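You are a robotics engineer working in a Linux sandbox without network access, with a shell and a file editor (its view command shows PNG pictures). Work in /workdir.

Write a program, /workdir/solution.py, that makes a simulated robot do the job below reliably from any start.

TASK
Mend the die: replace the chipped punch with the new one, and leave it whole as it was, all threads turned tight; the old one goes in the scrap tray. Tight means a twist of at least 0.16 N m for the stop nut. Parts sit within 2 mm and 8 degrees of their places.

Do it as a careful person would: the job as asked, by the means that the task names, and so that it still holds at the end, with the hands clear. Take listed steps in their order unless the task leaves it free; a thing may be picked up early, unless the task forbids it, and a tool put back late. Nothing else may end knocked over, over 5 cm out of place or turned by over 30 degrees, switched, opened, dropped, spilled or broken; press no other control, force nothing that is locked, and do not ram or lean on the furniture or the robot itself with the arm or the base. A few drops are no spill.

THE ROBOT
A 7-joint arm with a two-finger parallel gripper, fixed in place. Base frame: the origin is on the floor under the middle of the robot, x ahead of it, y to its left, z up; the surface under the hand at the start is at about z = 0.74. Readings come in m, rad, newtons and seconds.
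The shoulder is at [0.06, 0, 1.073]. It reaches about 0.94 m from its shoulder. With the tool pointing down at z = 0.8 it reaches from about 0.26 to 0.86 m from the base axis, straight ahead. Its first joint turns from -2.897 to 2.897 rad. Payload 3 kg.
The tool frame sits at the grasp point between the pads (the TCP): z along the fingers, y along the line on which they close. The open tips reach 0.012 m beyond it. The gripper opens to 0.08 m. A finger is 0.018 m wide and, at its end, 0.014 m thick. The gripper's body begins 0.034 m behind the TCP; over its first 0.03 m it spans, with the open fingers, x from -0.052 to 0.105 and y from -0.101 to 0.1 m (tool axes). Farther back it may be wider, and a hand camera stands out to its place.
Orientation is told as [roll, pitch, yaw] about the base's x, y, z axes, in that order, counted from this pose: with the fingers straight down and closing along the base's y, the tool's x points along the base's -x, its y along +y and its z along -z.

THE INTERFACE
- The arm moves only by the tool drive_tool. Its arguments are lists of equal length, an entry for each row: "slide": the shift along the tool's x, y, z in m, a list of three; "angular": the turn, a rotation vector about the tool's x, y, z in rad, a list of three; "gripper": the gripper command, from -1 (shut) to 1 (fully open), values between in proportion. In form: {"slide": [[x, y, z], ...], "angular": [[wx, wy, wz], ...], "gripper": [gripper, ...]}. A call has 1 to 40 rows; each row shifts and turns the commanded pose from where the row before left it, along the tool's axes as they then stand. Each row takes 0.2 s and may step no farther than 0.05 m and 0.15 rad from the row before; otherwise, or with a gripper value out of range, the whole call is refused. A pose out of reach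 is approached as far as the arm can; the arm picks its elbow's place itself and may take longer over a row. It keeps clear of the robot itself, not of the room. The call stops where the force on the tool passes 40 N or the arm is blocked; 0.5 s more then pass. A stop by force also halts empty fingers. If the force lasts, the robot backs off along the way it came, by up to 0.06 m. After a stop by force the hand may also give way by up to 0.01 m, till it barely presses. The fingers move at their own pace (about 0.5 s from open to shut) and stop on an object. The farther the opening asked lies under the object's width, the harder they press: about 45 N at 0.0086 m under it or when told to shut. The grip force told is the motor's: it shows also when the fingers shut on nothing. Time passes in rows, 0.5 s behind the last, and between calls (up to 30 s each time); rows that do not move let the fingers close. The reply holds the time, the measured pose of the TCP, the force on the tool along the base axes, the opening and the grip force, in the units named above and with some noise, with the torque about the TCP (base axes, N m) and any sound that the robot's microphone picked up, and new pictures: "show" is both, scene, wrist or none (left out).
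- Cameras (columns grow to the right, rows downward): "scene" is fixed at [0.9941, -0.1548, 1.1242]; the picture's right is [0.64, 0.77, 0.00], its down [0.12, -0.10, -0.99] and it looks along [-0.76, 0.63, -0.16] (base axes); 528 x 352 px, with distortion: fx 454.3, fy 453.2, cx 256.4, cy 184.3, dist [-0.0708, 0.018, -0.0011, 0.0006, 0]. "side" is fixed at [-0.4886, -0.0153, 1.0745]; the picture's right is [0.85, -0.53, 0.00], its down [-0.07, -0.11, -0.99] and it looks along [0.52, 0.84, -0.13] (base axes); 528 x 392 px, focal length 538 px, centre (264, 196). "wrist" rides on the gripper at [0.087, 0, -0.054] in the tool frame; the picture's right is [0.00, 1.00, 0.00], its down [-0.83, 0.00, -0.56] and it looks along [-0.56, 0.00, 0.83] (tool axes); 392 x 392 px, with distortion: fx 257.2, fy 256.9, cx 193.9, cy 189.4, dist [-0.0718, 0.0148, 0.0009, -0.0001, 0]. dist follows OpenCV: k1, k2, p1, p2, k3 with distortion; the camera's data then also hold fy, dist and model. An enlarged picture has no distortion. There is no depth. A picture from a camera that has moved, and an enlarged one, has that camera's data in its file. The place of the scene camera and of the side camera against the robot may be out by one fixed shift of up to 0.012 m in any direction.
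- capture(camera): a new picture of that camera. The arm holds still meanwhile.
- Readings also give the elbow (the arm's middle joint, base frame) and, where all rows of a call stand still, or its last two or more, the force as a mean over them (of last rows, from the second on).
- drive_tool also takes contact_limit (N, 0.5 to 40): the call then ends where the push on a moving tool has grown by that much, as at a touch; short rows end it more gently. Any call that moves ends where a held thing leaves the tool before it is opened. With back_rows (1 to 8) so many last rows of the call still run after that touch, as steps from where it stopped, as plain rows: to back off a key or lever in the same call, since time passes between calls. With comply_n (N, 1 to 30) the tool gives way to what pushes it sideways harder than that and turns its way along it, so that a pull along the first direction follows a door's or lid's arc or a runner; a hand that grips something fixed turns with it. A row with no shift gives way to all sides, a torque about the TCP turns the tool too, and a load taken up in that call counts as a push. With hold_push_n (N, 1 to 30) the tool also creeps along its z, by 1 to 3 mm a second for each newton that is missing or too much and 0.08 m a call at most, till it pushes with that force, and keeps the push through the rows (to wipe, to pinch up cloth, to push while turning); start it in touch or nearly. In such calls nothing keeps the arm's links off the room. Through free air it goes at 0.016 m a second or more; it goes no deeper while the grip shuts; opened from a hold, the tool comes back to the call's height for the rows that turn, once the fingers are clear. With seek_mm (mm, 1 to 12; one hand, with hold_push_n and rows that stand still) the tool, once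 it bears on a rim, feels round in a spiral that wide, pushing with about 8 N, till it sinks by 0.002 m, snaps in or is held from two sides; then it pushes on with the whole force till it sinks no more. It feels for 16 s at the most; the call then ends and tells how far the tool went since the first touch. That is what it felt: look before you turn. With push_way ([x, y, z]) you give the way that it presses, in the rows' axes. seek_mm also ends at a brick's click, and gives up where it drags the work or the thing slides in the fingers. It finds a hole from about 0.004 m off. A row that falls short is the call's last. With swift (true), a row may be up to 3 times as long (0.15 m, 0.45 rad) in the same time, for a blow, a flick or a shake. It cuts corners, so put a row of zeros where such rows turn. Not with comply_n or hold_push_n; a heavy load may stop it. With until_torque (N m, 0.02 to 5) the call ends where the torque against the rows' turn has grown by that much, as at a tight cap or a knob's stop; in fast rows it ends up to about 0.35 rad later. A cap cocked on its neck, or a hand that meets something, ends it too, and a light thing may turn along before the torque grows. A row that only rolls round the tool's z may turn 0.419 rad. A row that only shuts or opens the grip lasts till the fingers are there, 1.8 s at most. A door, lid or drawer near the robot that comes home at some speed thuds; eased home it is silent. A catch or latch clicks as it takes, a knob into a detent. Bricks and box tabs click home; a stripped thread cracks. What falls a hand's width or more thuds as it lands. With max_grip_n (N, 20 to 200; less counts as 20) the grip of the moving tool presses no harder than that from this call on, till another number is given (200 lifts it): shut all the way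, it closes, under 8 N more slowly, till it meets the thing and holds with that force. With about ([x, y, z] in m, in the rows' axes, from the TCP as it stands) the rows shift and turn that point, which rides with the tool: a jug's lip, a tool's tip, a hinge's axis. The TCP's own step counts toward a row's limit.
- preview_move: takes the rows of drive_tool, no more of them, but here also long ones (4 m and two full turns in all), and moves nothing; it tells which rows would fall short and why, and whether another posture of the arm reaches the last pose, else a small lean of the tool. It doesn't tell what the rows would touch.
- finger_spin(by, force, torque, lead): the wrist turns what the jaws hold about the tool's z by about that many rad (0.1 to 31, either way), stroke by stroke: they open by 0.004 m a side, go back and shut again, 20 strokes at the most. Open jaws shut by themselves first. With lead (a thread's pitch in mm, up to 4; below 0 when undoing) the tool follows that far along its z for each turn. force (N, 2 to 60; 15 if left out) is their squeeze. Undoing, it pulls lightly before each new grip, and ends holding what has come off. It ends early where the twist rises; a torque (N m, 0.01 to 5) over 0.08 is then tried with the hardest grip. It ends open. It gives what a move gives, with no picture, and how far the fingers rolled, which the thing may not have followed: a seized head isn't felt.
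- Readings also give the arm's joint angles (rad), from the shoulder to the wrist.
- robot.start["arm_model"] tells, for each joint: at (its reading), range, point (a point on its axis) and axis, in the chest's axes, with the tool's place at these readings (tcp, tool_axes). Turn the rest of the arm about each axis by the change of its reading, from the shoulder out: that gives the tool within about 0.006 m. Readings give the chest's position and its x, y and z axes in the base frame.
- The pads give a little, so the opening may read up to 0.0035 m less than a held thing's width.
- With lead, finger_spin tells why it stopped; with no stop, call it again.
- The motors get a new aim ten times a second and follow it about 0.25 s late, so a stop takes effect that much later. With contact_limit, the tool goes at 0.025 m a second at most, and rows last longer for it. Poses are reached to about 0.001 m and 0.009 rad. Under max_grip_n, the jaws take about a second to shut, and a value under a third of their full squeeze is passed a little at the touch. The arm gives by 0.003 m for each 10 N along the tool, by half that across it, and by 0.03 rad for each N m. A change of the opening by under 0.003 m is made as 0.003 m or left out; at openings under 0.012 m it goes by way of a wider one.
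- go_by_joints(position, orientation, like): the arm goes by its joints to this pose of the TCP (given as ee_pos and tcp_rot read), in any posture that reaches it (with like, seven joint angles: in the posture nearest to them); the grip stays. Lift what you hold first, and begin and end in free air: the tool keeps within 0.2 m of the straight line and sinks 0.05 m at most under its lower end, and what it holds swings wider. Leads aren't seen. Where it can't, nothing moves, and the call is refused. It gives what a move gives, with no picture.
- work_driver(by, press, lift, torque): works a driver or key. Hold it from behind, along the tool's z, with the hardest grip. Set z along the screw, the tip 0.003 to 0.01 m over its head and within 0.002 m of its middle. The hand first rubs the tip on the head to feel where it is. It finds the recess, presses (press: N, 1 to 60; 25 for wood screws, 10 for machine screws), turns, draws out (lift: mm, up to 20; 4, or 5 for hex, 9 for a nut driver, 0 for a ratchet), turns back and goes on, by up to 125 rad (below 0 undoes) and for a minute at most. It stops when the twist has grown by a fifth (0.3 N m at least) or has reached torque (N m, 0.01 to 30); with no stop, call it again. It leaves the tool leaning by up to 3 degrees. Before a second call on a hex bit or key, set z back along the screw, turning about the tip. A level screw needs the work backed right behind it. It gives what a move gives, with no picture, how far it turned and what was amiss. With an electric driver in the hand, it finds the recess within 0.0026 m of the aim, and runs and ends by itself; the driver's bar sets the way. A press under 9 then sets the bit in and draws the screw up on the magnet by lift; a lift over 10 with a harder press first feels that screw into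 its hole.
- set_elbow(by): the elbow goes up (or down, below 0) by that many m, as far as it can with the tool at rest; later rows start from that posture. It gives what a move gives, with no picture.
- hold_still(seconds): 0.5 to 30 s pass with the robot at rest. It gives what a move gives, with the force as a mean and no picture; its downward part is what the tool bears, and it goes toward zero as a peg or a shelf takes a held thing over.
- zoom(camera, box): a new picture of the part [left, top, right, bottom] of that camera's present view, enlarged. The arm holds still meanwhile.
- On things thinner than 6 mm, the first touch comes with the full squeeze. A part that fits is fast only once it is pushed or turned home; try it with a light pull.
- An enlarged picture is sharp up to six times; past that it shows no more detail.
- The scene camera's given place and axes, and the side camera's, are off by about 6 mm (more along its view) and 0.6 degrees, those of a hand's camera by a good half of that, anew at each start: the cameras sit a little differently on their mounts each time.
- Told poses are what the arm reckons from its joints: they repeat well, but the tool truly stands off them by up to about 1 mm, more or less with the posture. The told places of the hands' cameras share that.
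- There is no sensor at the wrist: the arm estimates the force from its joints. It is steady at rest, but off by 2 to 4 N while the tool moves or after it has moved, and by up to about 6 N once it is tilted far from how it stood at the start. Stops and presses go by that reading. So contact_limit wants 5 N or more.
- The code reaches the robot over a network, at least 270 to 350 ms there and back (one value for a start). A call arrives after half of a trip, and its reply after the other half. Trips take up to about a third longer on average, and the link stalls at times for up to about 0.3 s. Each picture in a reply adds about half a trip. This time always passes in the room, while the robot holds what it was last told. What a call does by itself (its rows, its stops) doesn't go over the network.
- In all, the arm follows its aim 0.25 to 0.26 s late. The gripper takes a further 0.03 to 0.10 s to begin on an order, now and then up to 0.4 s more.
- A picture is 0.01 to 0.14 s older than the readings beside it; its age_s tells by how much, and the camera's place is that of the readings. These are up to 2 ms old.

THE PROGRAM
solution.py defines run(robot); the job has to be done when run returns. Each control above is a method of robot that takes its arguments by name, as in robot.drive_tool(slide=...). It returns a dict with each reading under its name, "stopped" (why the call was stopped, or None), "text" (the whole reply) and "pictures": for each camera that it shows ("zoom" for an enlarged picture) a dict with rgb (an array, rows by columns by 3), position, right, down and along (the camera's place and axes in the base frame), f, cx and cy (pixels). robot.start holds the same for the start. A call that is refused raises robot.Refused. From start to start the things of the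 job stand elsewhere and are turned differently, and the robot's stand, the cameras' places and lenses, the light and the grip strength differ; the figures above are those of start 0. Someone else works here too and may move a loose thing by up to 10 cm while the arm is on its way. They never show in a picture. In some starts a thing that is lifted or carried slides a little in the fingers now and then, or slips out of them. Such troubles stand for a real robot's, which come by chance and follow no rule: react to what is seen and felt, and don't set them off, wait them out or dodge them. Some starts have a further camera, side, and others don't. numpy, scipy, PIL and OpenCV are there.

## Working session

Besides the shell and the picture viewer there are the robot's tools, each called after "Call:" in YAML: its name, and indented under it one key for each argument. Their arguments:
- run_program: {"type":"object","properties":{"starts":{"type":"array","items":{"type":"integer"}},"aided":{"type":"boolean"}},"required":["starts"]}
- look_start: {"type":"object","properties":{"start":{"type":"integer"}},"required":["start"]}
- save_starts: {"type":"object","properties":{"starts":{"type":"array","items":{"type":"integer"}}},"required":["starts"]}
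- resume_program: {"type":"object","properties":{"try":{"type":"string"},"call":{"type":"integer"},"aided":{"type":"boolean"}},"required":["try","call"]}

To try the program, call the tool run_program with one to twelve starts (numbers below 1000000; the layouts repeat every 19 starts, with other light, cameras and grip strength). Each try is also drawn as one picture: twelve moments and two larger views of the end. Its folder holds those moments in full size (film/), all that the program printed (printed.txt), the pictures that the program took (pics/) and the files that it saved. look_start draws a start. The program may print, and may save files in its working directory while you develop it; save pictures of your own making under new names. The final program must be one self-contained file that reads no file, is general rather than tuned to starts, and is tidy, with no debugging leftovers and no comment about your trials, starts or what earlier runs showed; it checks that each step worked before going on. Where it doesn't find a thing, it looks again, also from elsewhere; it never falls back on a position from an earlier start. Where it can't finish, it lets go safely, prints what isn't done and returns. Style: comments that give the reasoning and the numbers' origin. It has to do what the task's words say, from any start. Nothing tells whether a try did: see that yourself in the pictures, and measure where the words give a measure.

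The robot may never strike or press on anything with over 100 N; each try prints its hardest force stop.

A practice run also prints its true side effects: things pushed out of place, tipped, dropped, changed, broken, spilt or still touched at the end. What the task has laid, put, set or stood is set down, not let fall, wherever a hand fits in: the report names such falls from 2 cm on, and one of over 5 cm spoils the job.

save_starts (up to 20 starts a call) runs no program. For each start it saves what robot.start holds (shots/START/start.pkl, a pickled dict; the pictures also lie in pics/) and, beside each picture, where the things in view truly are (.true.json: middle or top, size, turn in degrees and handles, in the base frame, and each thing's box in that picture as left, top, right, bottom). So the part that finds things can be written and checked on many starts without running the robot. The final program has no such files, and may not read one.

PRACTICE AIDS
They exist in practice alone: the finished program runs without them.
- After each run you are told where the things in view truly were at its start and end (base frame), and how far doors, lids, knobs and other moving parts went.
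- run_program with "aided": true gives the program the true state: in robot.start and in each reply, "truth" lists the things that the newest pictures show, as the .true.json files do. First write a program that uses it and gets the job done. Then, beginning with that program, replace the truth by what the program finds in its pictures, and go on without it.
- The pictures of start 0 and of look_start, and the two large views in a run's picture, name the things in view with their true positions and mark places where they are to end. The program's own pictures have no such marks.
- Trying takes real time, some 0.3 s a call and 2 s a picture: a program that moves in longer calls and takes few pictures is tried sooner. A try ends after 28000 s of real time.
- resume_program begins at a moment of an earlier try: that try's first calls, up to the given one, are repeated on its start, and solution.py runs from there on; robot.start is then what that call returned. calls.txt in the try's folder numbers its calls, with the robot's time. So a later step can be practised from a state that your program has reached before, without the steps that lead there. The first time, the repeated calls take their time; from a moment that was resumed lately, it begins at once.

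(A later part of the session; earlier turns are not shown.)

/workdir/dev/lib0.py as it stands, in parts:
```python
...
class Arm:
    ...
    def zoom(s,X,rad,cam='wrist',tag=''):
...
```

Call:
run_program:
  starts: [190,191,192,193,194,195,196,197,198,199,200,201]

```text
start 190: the program ran to its end; ended at 1323 s after 367 calls; force stops 0; side effects: none; picture: runs/025_start190/film.png
truly, at the start (base frame, m): die ring middle [-0.01, 0.76, 0.769], turned 0.0 degrees; die spring middle [-0.062, 0.76, 0.778], turned 0.0 degrees; die spring middle [0.042, 0.759, 0.778], turned 0.0 degrees; punch plate middle [-0.01, 0.76, 0.803], turned 0.0 degrees; punch middle [0.135, 0.714, 0.758], turned -125.0 degrees; backing pad middle [-0.01, 0.76, 0.824], turned 0.0 degrees; shank plate middle [-0.01, 0.76, 0.847], turned 0.0 degrees; stop nut middle [-0.062, 0.76, 0.847], turned 0.0 degrees; stop nut middle [0.042, 0.759, 0.847], turned 0.0 degrees; chipped punch middle [-0.01, 0.76, 0.804], turned 0.0 degrees; die scrap top [0.325, 0.779, 0.744], turned 0.0 degrees
truly, at the end (base frame, m): die ring middle [-0.01, 0.76, 0.769], turned 0.0 degrees; die spring middle [-0.062, 0.76, 0.778], turned 0.0 degrees; die spring middle [0.042, 0.759, 0.778], turned 0.0 degrees; punch plate middle [-0.01, 0.76, 0.803], turned 0.0 degrees; punch middle [-0.009, 0.76, 0.804], turned -95.0 degrees; backing pad middle [-0.009, 0.76, 0.824], turned 0.0 degrees; shank plate middle [-0.009, 0.76, 0.847], turned 0.0 degrees; stop nut middle [-0.062, 0.76, 0.847], turned -33.0 degrees; stop nut middle [0.042, 0.759, 0.847], turned 172.0 degrees; chipped punch middle [0.328, 0.772, 0.762], turned 11.0 degrees; die scrap top [0.325, 0.779, 0.744], turned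 0.0 degrees; punch stand middle [0.18, 0.859, 0.751], turned 0.0 degrees; die leaflet middle [-0.081, 1.024, 0.873], turned 4.0 degrees; scrap tray middle [0.325, 0.779, 0.755], turned 0.0 degrees
The left nut is tight: it holds 0.28 N m.
The right nut is tight: it holds 0.19 N m.
The die is mended.

start 191: the program ran to its end; ended at 1258 s after 379 calls; force stops 0; side effects: none; picture: runs/025_start191/film.png
truly, at the start (base frame, m): die ring middle [0.659, 0.21, 0.769], turned -90.0 degrees; die spring middle [0.659, 0.262, 0.778], turned -90.0 degrees; die spring middle [0.659, 0.158, 0.778], turned -90.0 degrees; punch plate middle [0.659, 0.21, 0.803], turned -90.0 degrees; punch middle [0.752, 0.316, 0.758], turned 132.0 degrees; backing pad middle [0.659, 0.21, 0.824], turned -90.0 degrees; shank plate middle [0.659, 0.21, 0.847], turned -90.0 degrees; stop nut middle [0.659, 0.262, 0.847], turned -90.0 degrees; stop nut middle [0.659, 0.158, 0.847], turned -90.0 degrees; chipped punch middle [0.659, 0.21, 0.804], turned -90.0 degrees; die scrap top [0.68, -0.125, 0.744], turned -90.0 degrees; scrap tray middle [0.68, -0.125, 0.755], turned -90.0 degrees
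truly, at the end (base frame, m): die ring middle [0.659, 0.21, 0.769], turned -90.0 degrees; die spring middle [0.659, 0.262, 0.778], turned -90.0 degrees; die spring middle [0.659, 0.158, 0.778], turned -90.0 degrees; punch plate middle [0.659, 0.21, 0.803], turned -90.0 degrees; backing pad middle [0.66, 0.21, 0.824], turned -150.0 degrees; shank plate middle [0.66, 0.21, 0.847], turned -90.0 degrees; stop nut middle [0.659, 0.262, 0.847], turned 95.0 degrees; stop nut middle [0.659, 0.158, 0.847], turned -100.0 degrees; chipped punch middle [0.679, -0.125, 0.762], turned -117.0 degrees; die scrap top [0.68, -0.125, 0.744], turned -90.0 degrees; die leaflet middle [0.915, 0.192, 0.873], turned -88.0 degrees; punch stand middle [0.759, 0.02, 0.751], turned -90.0 degrees; scrap tray middle [0.68, -0.125, 0.755], turned -90.0 degrees
The left nut is tight: it holds 0.23 N m.
The right nut is tight: it holds 0.24 N m.
The die is mended.

start 192: the program ran to its end; ended at 1284 s after 390 calls; force stops 0; side effects: none; picture: runs/025_start192/film.png
truly, at the start (base frame, m): die ring middle [0.659, 0.41, 0.769], turned -90.0 degrees; die spring middle [0.659, 0.462, 0.778], turned -90.0 degrees; die spring middle [0.659, 0.358, 0.778], turned -90.0 degrees; punch plate middle [0.659, 0.41, 0.803], turned -90.0 degrees; punch middle [0.788, 0.33, 0.758], turned -145.0 degrees; backing pad middle [0.659, 0.41, 0.824], turned -90.0 degrees; shank plate middle [0.659, 0.41, 0.847], turned -90.0 degrees; stop nut middle [0.659, 0.462, 0.847], turned -90.0 degrees; stop nut middle [0.659, 0.358, 0.847], turned -90.0 degrees; chipped punch middle [0.659, 0.41, 0.804], turned -90.0 degrees; die scrap top [0.679, 0.075, 0.744], turned -90.0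 degrees
truly, at the end (base frame, m): die ring middle [0.659, 0.41, 0.769], turned -90.0 degrees; die spring middle [0.659, 0.462, 0.778], turned -90.0 degrees; die spring middle [0.659, 0.358, 0.778], turned -90.0 degrees; punch plate middle [0.659, 0.411, 0.803], turned -90.0 degrees; punch middle [0.659, 0.41, 0.804], turned -176.0 degrees; shank plate middle [0.66, 0.41, 0.847], turned -90.0 degrees; stop nut middle [0.659, 0.462, 0.847], turned 136.0 degrees; stop nut middle [0.659, 0.358, 0.847], turned 82.0 degrees; chipped punch middle [0.679, 0.074, 0.762], turned -113.0 degrees; die scrap top [0.68, 0.075, 0.744], turned -90.0 degrees; punch stand middle [0.759, 0.22, 0.751], turned -90.0 degrees; die leaflet middle [0.933, 0.428, 0.873], turned -86.0 degrees; scrap tray middle [0.68, 0.075, 0.755], turned -90.0 degrees
left nut: it stopped 3.2 mm above its place
The left nut is tight: it holds 0.28 N m.
The right nut is tight: it holds 0.31 N m.
The die is mended.

start 193: the program ran to its end; ended at 1399 s after 400 calls; force stops 0; side effects: none; picture: runs/025_start193/film.png
truly, at the start (base frame, m): die ring middle [0.65, -0.353, 0.769], turned -135.0 degrees; die spring middle [0.687, -0.316, 0.778], turned -135.0 degrees; die spring middle [0.613, -0.39, 0.778], turned -135.0 degrees; punch plate middle [0.65, -0.353, 0.803], turned -135.0 degrees; punch middle [0.491, -0.442, 0.758], turned 7.0 degrees; backing pad middle [0.65, -0.353, 0.824], turned -135.0 degrees; shank plate middle [0.65, -0.353, 0.847], turned -135.0 degrees; stop nut middle [0.687, -0.316, 0.847], turned -135.0 degrees; stop nut middle [0.613, -0.39, 0.847], turned -135.0 degrees; chipped punch middle [0.65, -0.353, 0.804], turned -135.0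 degrees; die scrap top [0.427, -0.604, 0.744], turned -135.0 degrees; scrap tray middle [0.427, -0.604, 0.755], turned -135.0 degrees
truly, at the end (base frame, m): die ring middle [0.65, -0.353, 0.769], turned -135.0 degrees; die spring middle [0.687, -0.316, 0.778], turned -135.0 degrees; die spring middle [0.613, -0.39, 0.778], turned -135.0 degrees; punch plate middle [0.65, -0.353, 0.803], turned -135.0 degrees; punch middle [0.65, -0.354, 0.804], turned -23.0 degrees; backing pad middle [0.65, -0.354, 0.824], turned 166.0 degrees; shank plate middle [0.651, -0.353, 0.847], turned -135.0 degrees; stop nut middle [0.687, -0.316, 0.847], turned -148.0 degrees; stop nut middle [0.613, -0.39, 0.847], turned -72.0 degrees; chipped punch middle [0.427, -0.606, 0.762], turned -164.0 degrees; die scrap top [0.427, -0.604, 0.744], turned -135.0 degrees; punch stand middle [0.587, -0.558, 0.751], turned -135.0 degrees; die leaflet middle [0.76, -0.62, 0.873], turned -128.0 degrees; scrap tray middle [0.427, -0.604, 0.755], turned -135.0 degrees
backing pad: it is not where it should be
The left nut is tight: it holds 0.34 N m.
The right nut is tight: it holds 0.32 N m.
The die is mended.

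start 194: the program ran to its end; ended at 1389 s after 421 calls; force stops 0; side effects: none; picture: runs/025_start194/film.png
truly, at the start (base frame, m): die ring middle [0.609, 0.46, 0.769], turned -90.0 degrees; die spring middle [0.609, 0.512, 0.778], turned -90.0 degrees; die spring middle [0.609, 0.408, 0.778], turned -90.0 degrees; punch plate middle [0.609, 0.46, 0.803], turned -90.0 degrees; punch middle [0.724, 0.261, 0.751], turned -76.0 degrees; backing pad middle [0.609, 0.46, 0.824], turned -90.0 degrees; shank plate middle [0.609, 0.46, 0.847], turned -90.0 degrees; stop nut middle [0.609, 0.512, 0.847], turned -90.0 degrees; stop nut middle [0.609, 0.408, 0.847], turned -90.0 degrees; chipped punch middle [0.609, 0.46, 0.804], turned -90.0 degrees; die scrap top [0.629, 0.125, 0.744], turned -90.0 degrees
truly, at the end (base frame, m): die ring middle [0.609, 0.46, 0.769], turned -90.0 degrees; die spring middle [0.609, 0.512, 0.778], turned -90.0 degrees; die spring middle [0.609, 0.408, 0.778], turned -90.0 degrees; punch plate middle [0.609, 0.46, 0.803], turned -90.0 degrees; punch middle [0.609, 0.461, 0.804], turned -171.0 degrees; shank plate middle [0.61, 0.461, 0.847], turned -90.0 degrees; stop nut middle [0.609, 0.512, 0.847], turned 92.0 degrees; stop nut middle [0.609, 0.408, 0.847], turned 90.0 degrees; chipped punch middle [0.629, 0.124, 0.762], turned -124.0 degrees; die scrap top [0.63, 0.125, 0.744], turned -90.0 degrees; punch stand middle [0.66, 0.263, 0.751], turned -75.0 degrees; die leaflet middle [0.886, 0.502, 0.873], turned -94.0 degrees; scrap tray middle [0.63, 0.125, 0.755], turned -90.0 degrees
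The left nut is tight: it holds 0.36 N m.
The right nut is tight: it holds 0.33 N m.
The die is mended.

start 195: the program ran to its end; ended at 1276 s after 367 calls; force stops 0; side effects: none; picture: runs/025_start195/film.png
truly, at the start (base frame, m): die ring middle [0.659, 0.41, 0.769], turned -90.0 degrees; die spring middle [0.659, 0.462, 0.778], turned -90.0 degrees; die spring middle [0.659, 0.358, 0.778], turned -90.0 degrees; punch plate middle [0.66, 0.41, 0.803], turned -90.0 degrees; punch middle [0.711, 0.365, 0.758], turned -63.0 degrees; backing pad middle [0.66, 0.41, 0.824], turned -90.0 degrees; shank plate middle [0.66, 0.41, 0.847], turned -90.0 degrees; stop nut middle [0.659, 0.462, 0.847], turned -90.0 degrees; stop nut middle [0.659, 0.358, 0.847], turned -90.0 degrees; chipped punch middle [0.66, 0.41, 0.804], turned -90.0 degrees; die scrap top [0.641, 0.242, 0.744], turned -14.0 degrees
truly, at the end (base frame, m): die ring middle [0.659, 0.41, 0.769], turned -90.0 degrees; die spring middle [0.66, 0.462, 0.778], turned -90.0 degrees; die spring middle [0.66, 0.358, 0.778], turned -90.0 degrees; punch plate middle [0.66, 0.41, 0.803], turned -90.0 degrees; punch middle [0.66, 0.41, 0.804], turned -78.0 degrees; shank plate middle [0.66, 0.41, 0.847], turned -90.0 degrees; stop nut middle [0.66, 0.462, 0.847], turned 88.0 degrees; stop nut middle [0.659, 0.358, 0.847], turned -87.0 degrees; chipped punch middle [0.641, 0.242, 0.762], turned -53.0 degrees; die scrap top [0.641, 0.242, 0.744], turned -14.0 degrees; scrap tray middle [0.641, 0.242, 0.755], turned -14.0 degrees; die leaflet middle [0.897, 0.36, 0.873], turned -90.0 degrees; punch stand middle [0.76, 0.22, 0.751], turned -90.0 degrees
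The left nut is tight: it holds 0.26 N m.
The right nut is tight: it holds 0.22 N m.
The die is mended.

start 196: the program ran to its end; ended at 1266 s after 382 calls; force stops 0; side effects: none; picture: runs/025_start196/film.png
truly, at the start (base frame, m): die ring middle [0.459, 0.615, 0.769], turned -45.0 degrees; die spring middle [0.423, 0.652, 0.778], turned -45.0 degrees; die spring middle [0.496, 0.578, 0.778], turned -45.0 degrees; punch plate middle [0.459, 0.615, 0.803], turned -45.0 degrees; punch middle [0.648, 0.47, 0.758], turned -62.0 degrees; backing pad middle [0.459, 0.615, 0.824], turned -45.0 degrees; shank plate middle [0.459, 0.615, 0.847], turned -45.0 degrees; stop nut middle [0.423, 0.652, 0.847], turned -45.0 degrees; stop nut middle [0.496, 0.578, 0.847], turned -45.0 degrees; chipped punch middle [0.459, 0.615, 0.804], turned -45.0 degrees; die scrap top [0.71, 0.392, 0.744], turned -45.0 degrees; punch stand middle [0.664, 0.551, 0.751], turned -45.0 degrees; scrap tray middle [0.71, 0.392, 0.755], turned -45.0 degrees
truly, at the end (base frame, m): die ring middle [0.459, 0.615, 0.769], turned -45.0 degrees; die spring middle [0.423, 0.652, 0.778], turned -45.0 degrees; die spring middle [0.496, 0.578, 0.778], turned -45.0 degrees; punch plate middle [0.459, 0.615, 0.803], turned -45.0 degrees; punch middle [0.459, 0.615, 0.804], turned -89.0 degrees; backing pad middle [0.459, 0.615, 0.824], turned -47.0 degrees; shank plate middle [0.46, 0.615, 0.847], turned -45.0 degrees; stop nut middle [0.423, 0.652, 0.847], turned 133.0 degrees; stop nut middle [0.496, 0.578, 0.847], turned 138.0 degrees; chipped punch middle [0.71, 0.392, 0.762], turned -73.0 degrees; die scrap top [0.711, 0.392, 0.744], turned -45.0 degrees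; die leaflet middle [0.502, 0.825, 0.873], turned -45.0 degrees; punch stand middle [0.664, 0.551, 0.751], turned -45.0 degrees; scrap tray middle [0.711, 0.392, 0.755], turned -45.0 degrees
backing pad: stopped in row 8: the held thing left the tool; the commanded pose is now the measured one
The left nut is tight: it holds 0.21 N m.
The right nut is tight: it holds 0.25 N m.
The die is mended.

start 197: the program ran to its end; ended at 1470 s after 454 calls; force stops 0; side effects: none; picture: runs/025_start197/film.png
truly, at the start (base frame, m): die ring middle [0.759, 0.21, 0.769], turned -90.0 degrees; die spring middle [0.759, 0.262, 0.778], turned -90.0 degrees; die spring middle [0.759, 0.158, 0.778], turned -90.0 degrees; punch plate middle [0.759, 0.21, 0.803], turned -90.0 degrees; punch middle [0.86, 0.253, 0.758], turned 110.0 degrees; backing pad middle [0.759, 0.21, 0.824], turned -90.0 degrees; shank plate middle [0.759, 0.21, 0.847], turned -90.0 degrees; stop nut middle [0.759, 0.262, 0.847], turned -90.0 degrees; stop nut middle [0.759, 0.158, 0.847], turned -90.0 degrees; chipped punch middle [0.759, 0.21, 0.804], turned -90.0 degrees; die scrap top [0.735, 0.039, 0.744], turned -39.0 degrees
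truly, at the end (base frame, m): die ring middle [0.759, 0.21, 0.769], turned -90.0 degrees; die spring middle [0.759, 0.262, 0.778], turned -90.0 degrees; die spring middle [0.759, 0.158, 0.778], turned -90.0 degrees; punch plate middle [0.76, 0.21, 0.803], turned -90.0 degrees; punch middle [0.759, 0.21, 0.804], turned -51.0 degrees; backing pad middle [0.76, 0.21, 0.824], turned -150.0 degrees; shank plate middle [0.76, 0.21, 0.847], turned -90.0 degrees; stop nut middle [0.759, 0.262, 0.847], turned -119.0 degrees; stop nut middle [0.759, 0.158, 0.847], turned 88.0 degrees; chipped punch middle [0.735, 0.039, 0.762], turned -124.0 degrees; die scrap top [0.735, 0.039, 0.744], turned -39.0 degrees; scrap tray middle [0.735, 0.039, 0.755], turned -39.0 degrees; die leaflet middle [1.011, 0.178, 0.873], turned -90.0 degrees; punch stand middle [0.859, 0.02, 0.751], turned -90.0 degrees
backing pad: it is not where it should be
The left nut is tight: it holds 0.28 N m.
The right nut is tight: it holds 0.24 N m.
The die is mended.

start 198: the program ran to its end; ended at 1281 s after 379 calls; force stops 0; side effects: none; picture: runs/025_start198/film.png
truly, at the start (base frame, m): die ring middle [0.659, 0.21, 0.769], turned -90.0 degrees; die spring middle [0.659, 0.262, 0.778], turned -90.0 degrees; die spring middle [0.659, 0.158, 0.778], turned -90.0 degrees; punch plate middle [0.66, 0.21, 0.803], turned -90.0 degrees; punch middle [0.732, 0.353, 0.758], turned -97.0 degrees; shank plate middle [0.66, 0.21, 0.847], turned -90.0 degrees; stop nut middle [0.659, 0.262, 0.847], turned -90.0 degrees; stop nut middle [0.66, 0.158, 0.847], turned -90.0 degrees; die scrap top [0.679, -0.125, 0.744], turned -90.0 degrees
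truly, at the end (base frame, m): die ring middle [0.659, 0.21, 0.769], turned -90.0 degrees; die spring middle [0.66, 0.262, 0.778], turned -90.0 degrees; die spring middle [0.659, 0.158, 0.778], turned -90.0 degrees; punch plate middle [0.659, 0.21, 0.803], turned -90.0 degrees; shank plate middle [0.66, 0.21, 0.847], turned -90.0 degrees; stop nut middle [0.66, 0.262, 0.847], turned 96.0 degrees; stop nut middle [0.66, 0.158, 0.847], turned 84.0 degrees; chipped punch middle [0.68, -0.125, 0.762], turned -57.0 degrees; die scrap top [0.68, -0.125, 0.744], turned -90.0 degrees; die leaflet middle [0.899, 0.227, 0.873], turned -91.0 degrees; punch stand middle [0.76, 0.02, 0.751], turned -90.0 degrees; scrap tray middle [0.68, -0.125, 0.755], turned -90.0 degrees
The left nut is tight: it holds 0.19 N m.
The right nut is tight: it holds 0.26 N m.
The die is mended.

start 199: the program ran to its end; ended at 1432 s after 379 calls; force stops 0; side effects: none; picture: runs/025_start199/film.png
truly, at the start (base frame, m): die ring middle [0.759, 0.31, 0.769], turned -90.0 degrees; die spring middle [0.759, 0.362, 0.778], turned -90.0 degrees; die spring middle [0.759, 0.258, 0.778], turned -90.0 degrees; punch plate middle [0.76, 0.31, 0.803], turned -90.0 degrees; punch middle [0.654, 0.196, 0.758], turned 157.0 degrees; backing pad middle [0.76, 0.31, 0.824], turned -90.0 degrees; shank plate middle [0.76, 0.31, 0.847], turned -90.0 degrees; stop nut middle [0.76, 0.362, 0.847], turned -90.0 degrees; stop nut middle [0.76, 0.258, 0.847], turned -90.0 degrees; chipped punch middle [0.76, 0.31, 0.804], turned -90.0 degrees; die scrap top [0.779, -0.025, 0.744], turned -90.0 degrees
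truly, at the end (base frame, m): die ring middle [0.759, 0.31, 0.769], turned -90.0 degrees; die spring middle [0.76, 0.362, 0.778], turned -90.0 degrees; die spring middle [0.76, 0.258, 0.778], turned -90.0 degrees; punch plate middle [0.76, 0.31, 0.803], turned -90.0 degrees; punch middle [0.76, 0.31, 0.804], turned 127.0 degrees; backing pad middle [0.76, 0.31, 0.824], turned -90.0 degrees; shank plate middle [0.76, 0.31, 0.847], turned -90.0 degrees; stop nut middle [0.759, 0.362, 0.847], turned 78.0 degrees; stop nut middle [0.759, 0.258, 0.847], turned 55.0 degrees; chipped punch middle [0.779, -0.023, 0.762], turned -122.0 degrees; die scrap top [0.78, -0.025, 0.744], turned -90.0 degrees; punch stand middle [0.86, 0.12, 0.751], turned -90.0 degrees; die leaflet middle [1.033, 0.224, 0.873], turned -96.0 degrees; scrap tray middle [0.78, -0.025, 0.755], turned -90.0 degrees
The left nut is tight: it holds 0.28 N m.
The right nut is tight: it holds 0.19 N m.
The die is mended.

start 200: the program ran to its end; ended at 1326 s after 405 calls; force stops 0; side effects: none; picture: runs/025_start200/film.png
truly, at the start (base frame, m): die ring middle [0.609, 0.36, 0.769], turned -90.0 degrees; die spring middle [0.609, 0.412, 0.778], turned -90.0 degrees; die spring middle [0.609, 0.308, 0.778], turned -90.0 degrees; punch plate middle [0.609, 0.36, 0.803], turned -90.0 degrees; punch middle [0.707, 0.357, 0.758], turned 60.0 degrees; backing pad middle [0.609, 0.36, 0.824], turned -90.0 degrees; shank plate middle [0.609, 0.36, 0.847], turned -90.0 degrees; stop nut middle [0.609, 0.412, 0.847], turned -90.0 degrees; stop nut middle [0.609, 0.308, 0.847], turned -90.0 degrees; chipped punch middle [0.609, 0.36, 0.804], turned -90.0 degrees; die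 scrap top [0.629, 0.025, 0.744], turned -90.0 degrees
truly, at the end (base frame, m): die ring middle [0.609, 0.36, 0.769], turned -90.0 degrees; die spring middle [0.609, 0.412, 0.778], turned -90.0 degrees; die spring middle [0.609, 0.308, 0.778], turned -90.0 degrees; punch plate middle [0.609, 0.36, 0.803], turned -90.0 degrees; punch middle [0.61, 0.36, 0.804], turned 90.0 degrees; backing pad middle [0.609, 0.361, 0.824], turned -21.0 degrees; shank plate middle [0.61, 0.36, 0.847], turned -90.0 degrees; stop nut middle [0.609, 0.412, 0.847], turned 84.0 degrees; stop nut middle [0.609, 0.308, 0.847], turned 107.0 degrees; chipped punch middle [0.629, 0.025, 0.762], turned -57.0 degrees; die scrap top [0.63, 0.025, 0.744], turned -90.0 degrees; punch stand middle [0.709, 0.17, 0.751], turned -90.0 degrees; die leaflet middle [0.862, 0.262, 0.873], turned -94.0 degrees; scrap tray middle [0.63, 0.025, 0.755], turned -90.0 degrees
The left nut is tight: it holds 0.31 N m.
right nut: it is not where it should be
The right nut is tight: it holds 0.19 N m.
The die is mended.

start 201: the program ran to its end; ended at 1282 s after 380 calls; force stops 0; side effects: none; picture: runs/025_start201/film.png
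truly, at the start (base frame, m): die ring middle [0.66, -0.09, 0.769], turned -90.0 degrees; die spring middle [0.66, -0.038, 0.778], turned -90.0 degrees; die spring middle [0.66, -0.142, 0.778], turned -90.0 degrees; punch plate middle [0.66, -0.09, 0.803], turned -90.0 degrees; punch middle [0.685, 0.014, 0.758], turned 103.0 degrees; backing pad middle [0.66, -0.09, 0.824], turned -90.0 degrees; shank plate middle [0.66, -0.09, 0.847], turned -90.0 degrees; stop nut middle [0.66, -0.038, 0.847], turned -90.0 degrees; stop nut middle [0.66, -0.142, 0.847], turned -90.0 degrees; chipped punch middle [0.66, -0.09, 0.804], turned -90.0 degrees; die scrap top [0.68, -0.425, 0.744], turned -90.0 degrees
truly, at the end (base frame, m): die ring middle [0.66, -0.09, 0.769], turned -90.0 degrees; die spring middle [0.66, -0.038, 0.778], turned -90.0 degrees; die spring middle [0.66, -0.142, 0.778], turned -90.0 degrees; punch plate middle [0.66, -0.09, 0.803], turned -90.0 degrees; punch middle [0.66, -0.09, 0.804], turned 118.0 degrees; backing pad middle [0.66, -0.09, 0.824], turned -90.0 degrees; shank plate middle [0.66, -0.09, 0.847], turned -90.0 degrees; stop nut middle [0.66, -0.038, 0.847], turned 78.0 degrees; stop nut middle [0.66, -0.142, 0.847], turned 82.0 degrees; chipped punch middle [0.68, -0.424, 0.762], turned -124.0 degrees; die scrap top [0.68, -0.425, 0.744], turned -90.0 degrees; punch stand middle [0.76, -0.28, 0.751], turned -90.0 degrees; die leaflet middle [0.942, -0.098, 0.873], turned -88.0 degrees; scrap tray middle [0.68, -0.425, 0.755], turned -90.0 degrees
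The left nut is tight: it holds 0.40 N m.
The right nut is tight: it holds 0.34 N m.
The die is mended.
```

```bash
cd /workdir && cat > dev/ends.py <<'EOF'
import sys,glob,cv2,numpy as np
ims=[]
for d in sys.argv[1:]:
    f=sorted(glob.glob(d+'/pics/*zoom.png'),key=lambda p:int(p.split('/')[-1].split('_')[0]))
    for p in (f[-4],f[-5]):
        im=cv2.resize(cv2.imread(p),(260,260),interpolation=cv2.INTER_AREA); cv2.putText(im,d.split('start')[1],(3,16),0,0.55,(0,255,255),1); ims.append(im)
while len(ims)%6: ims.append(ims[0]*0)
cv2.imwrite('pics/ends.png',np.vstack([np.hstack(ims[i:i+6]) for i in range(0,len(ims),6)]))
EOF
python dev/ends.py runs/025_start*; cmp solution.py runs/025_start190/solution.py && echo same
```

```text
same
```

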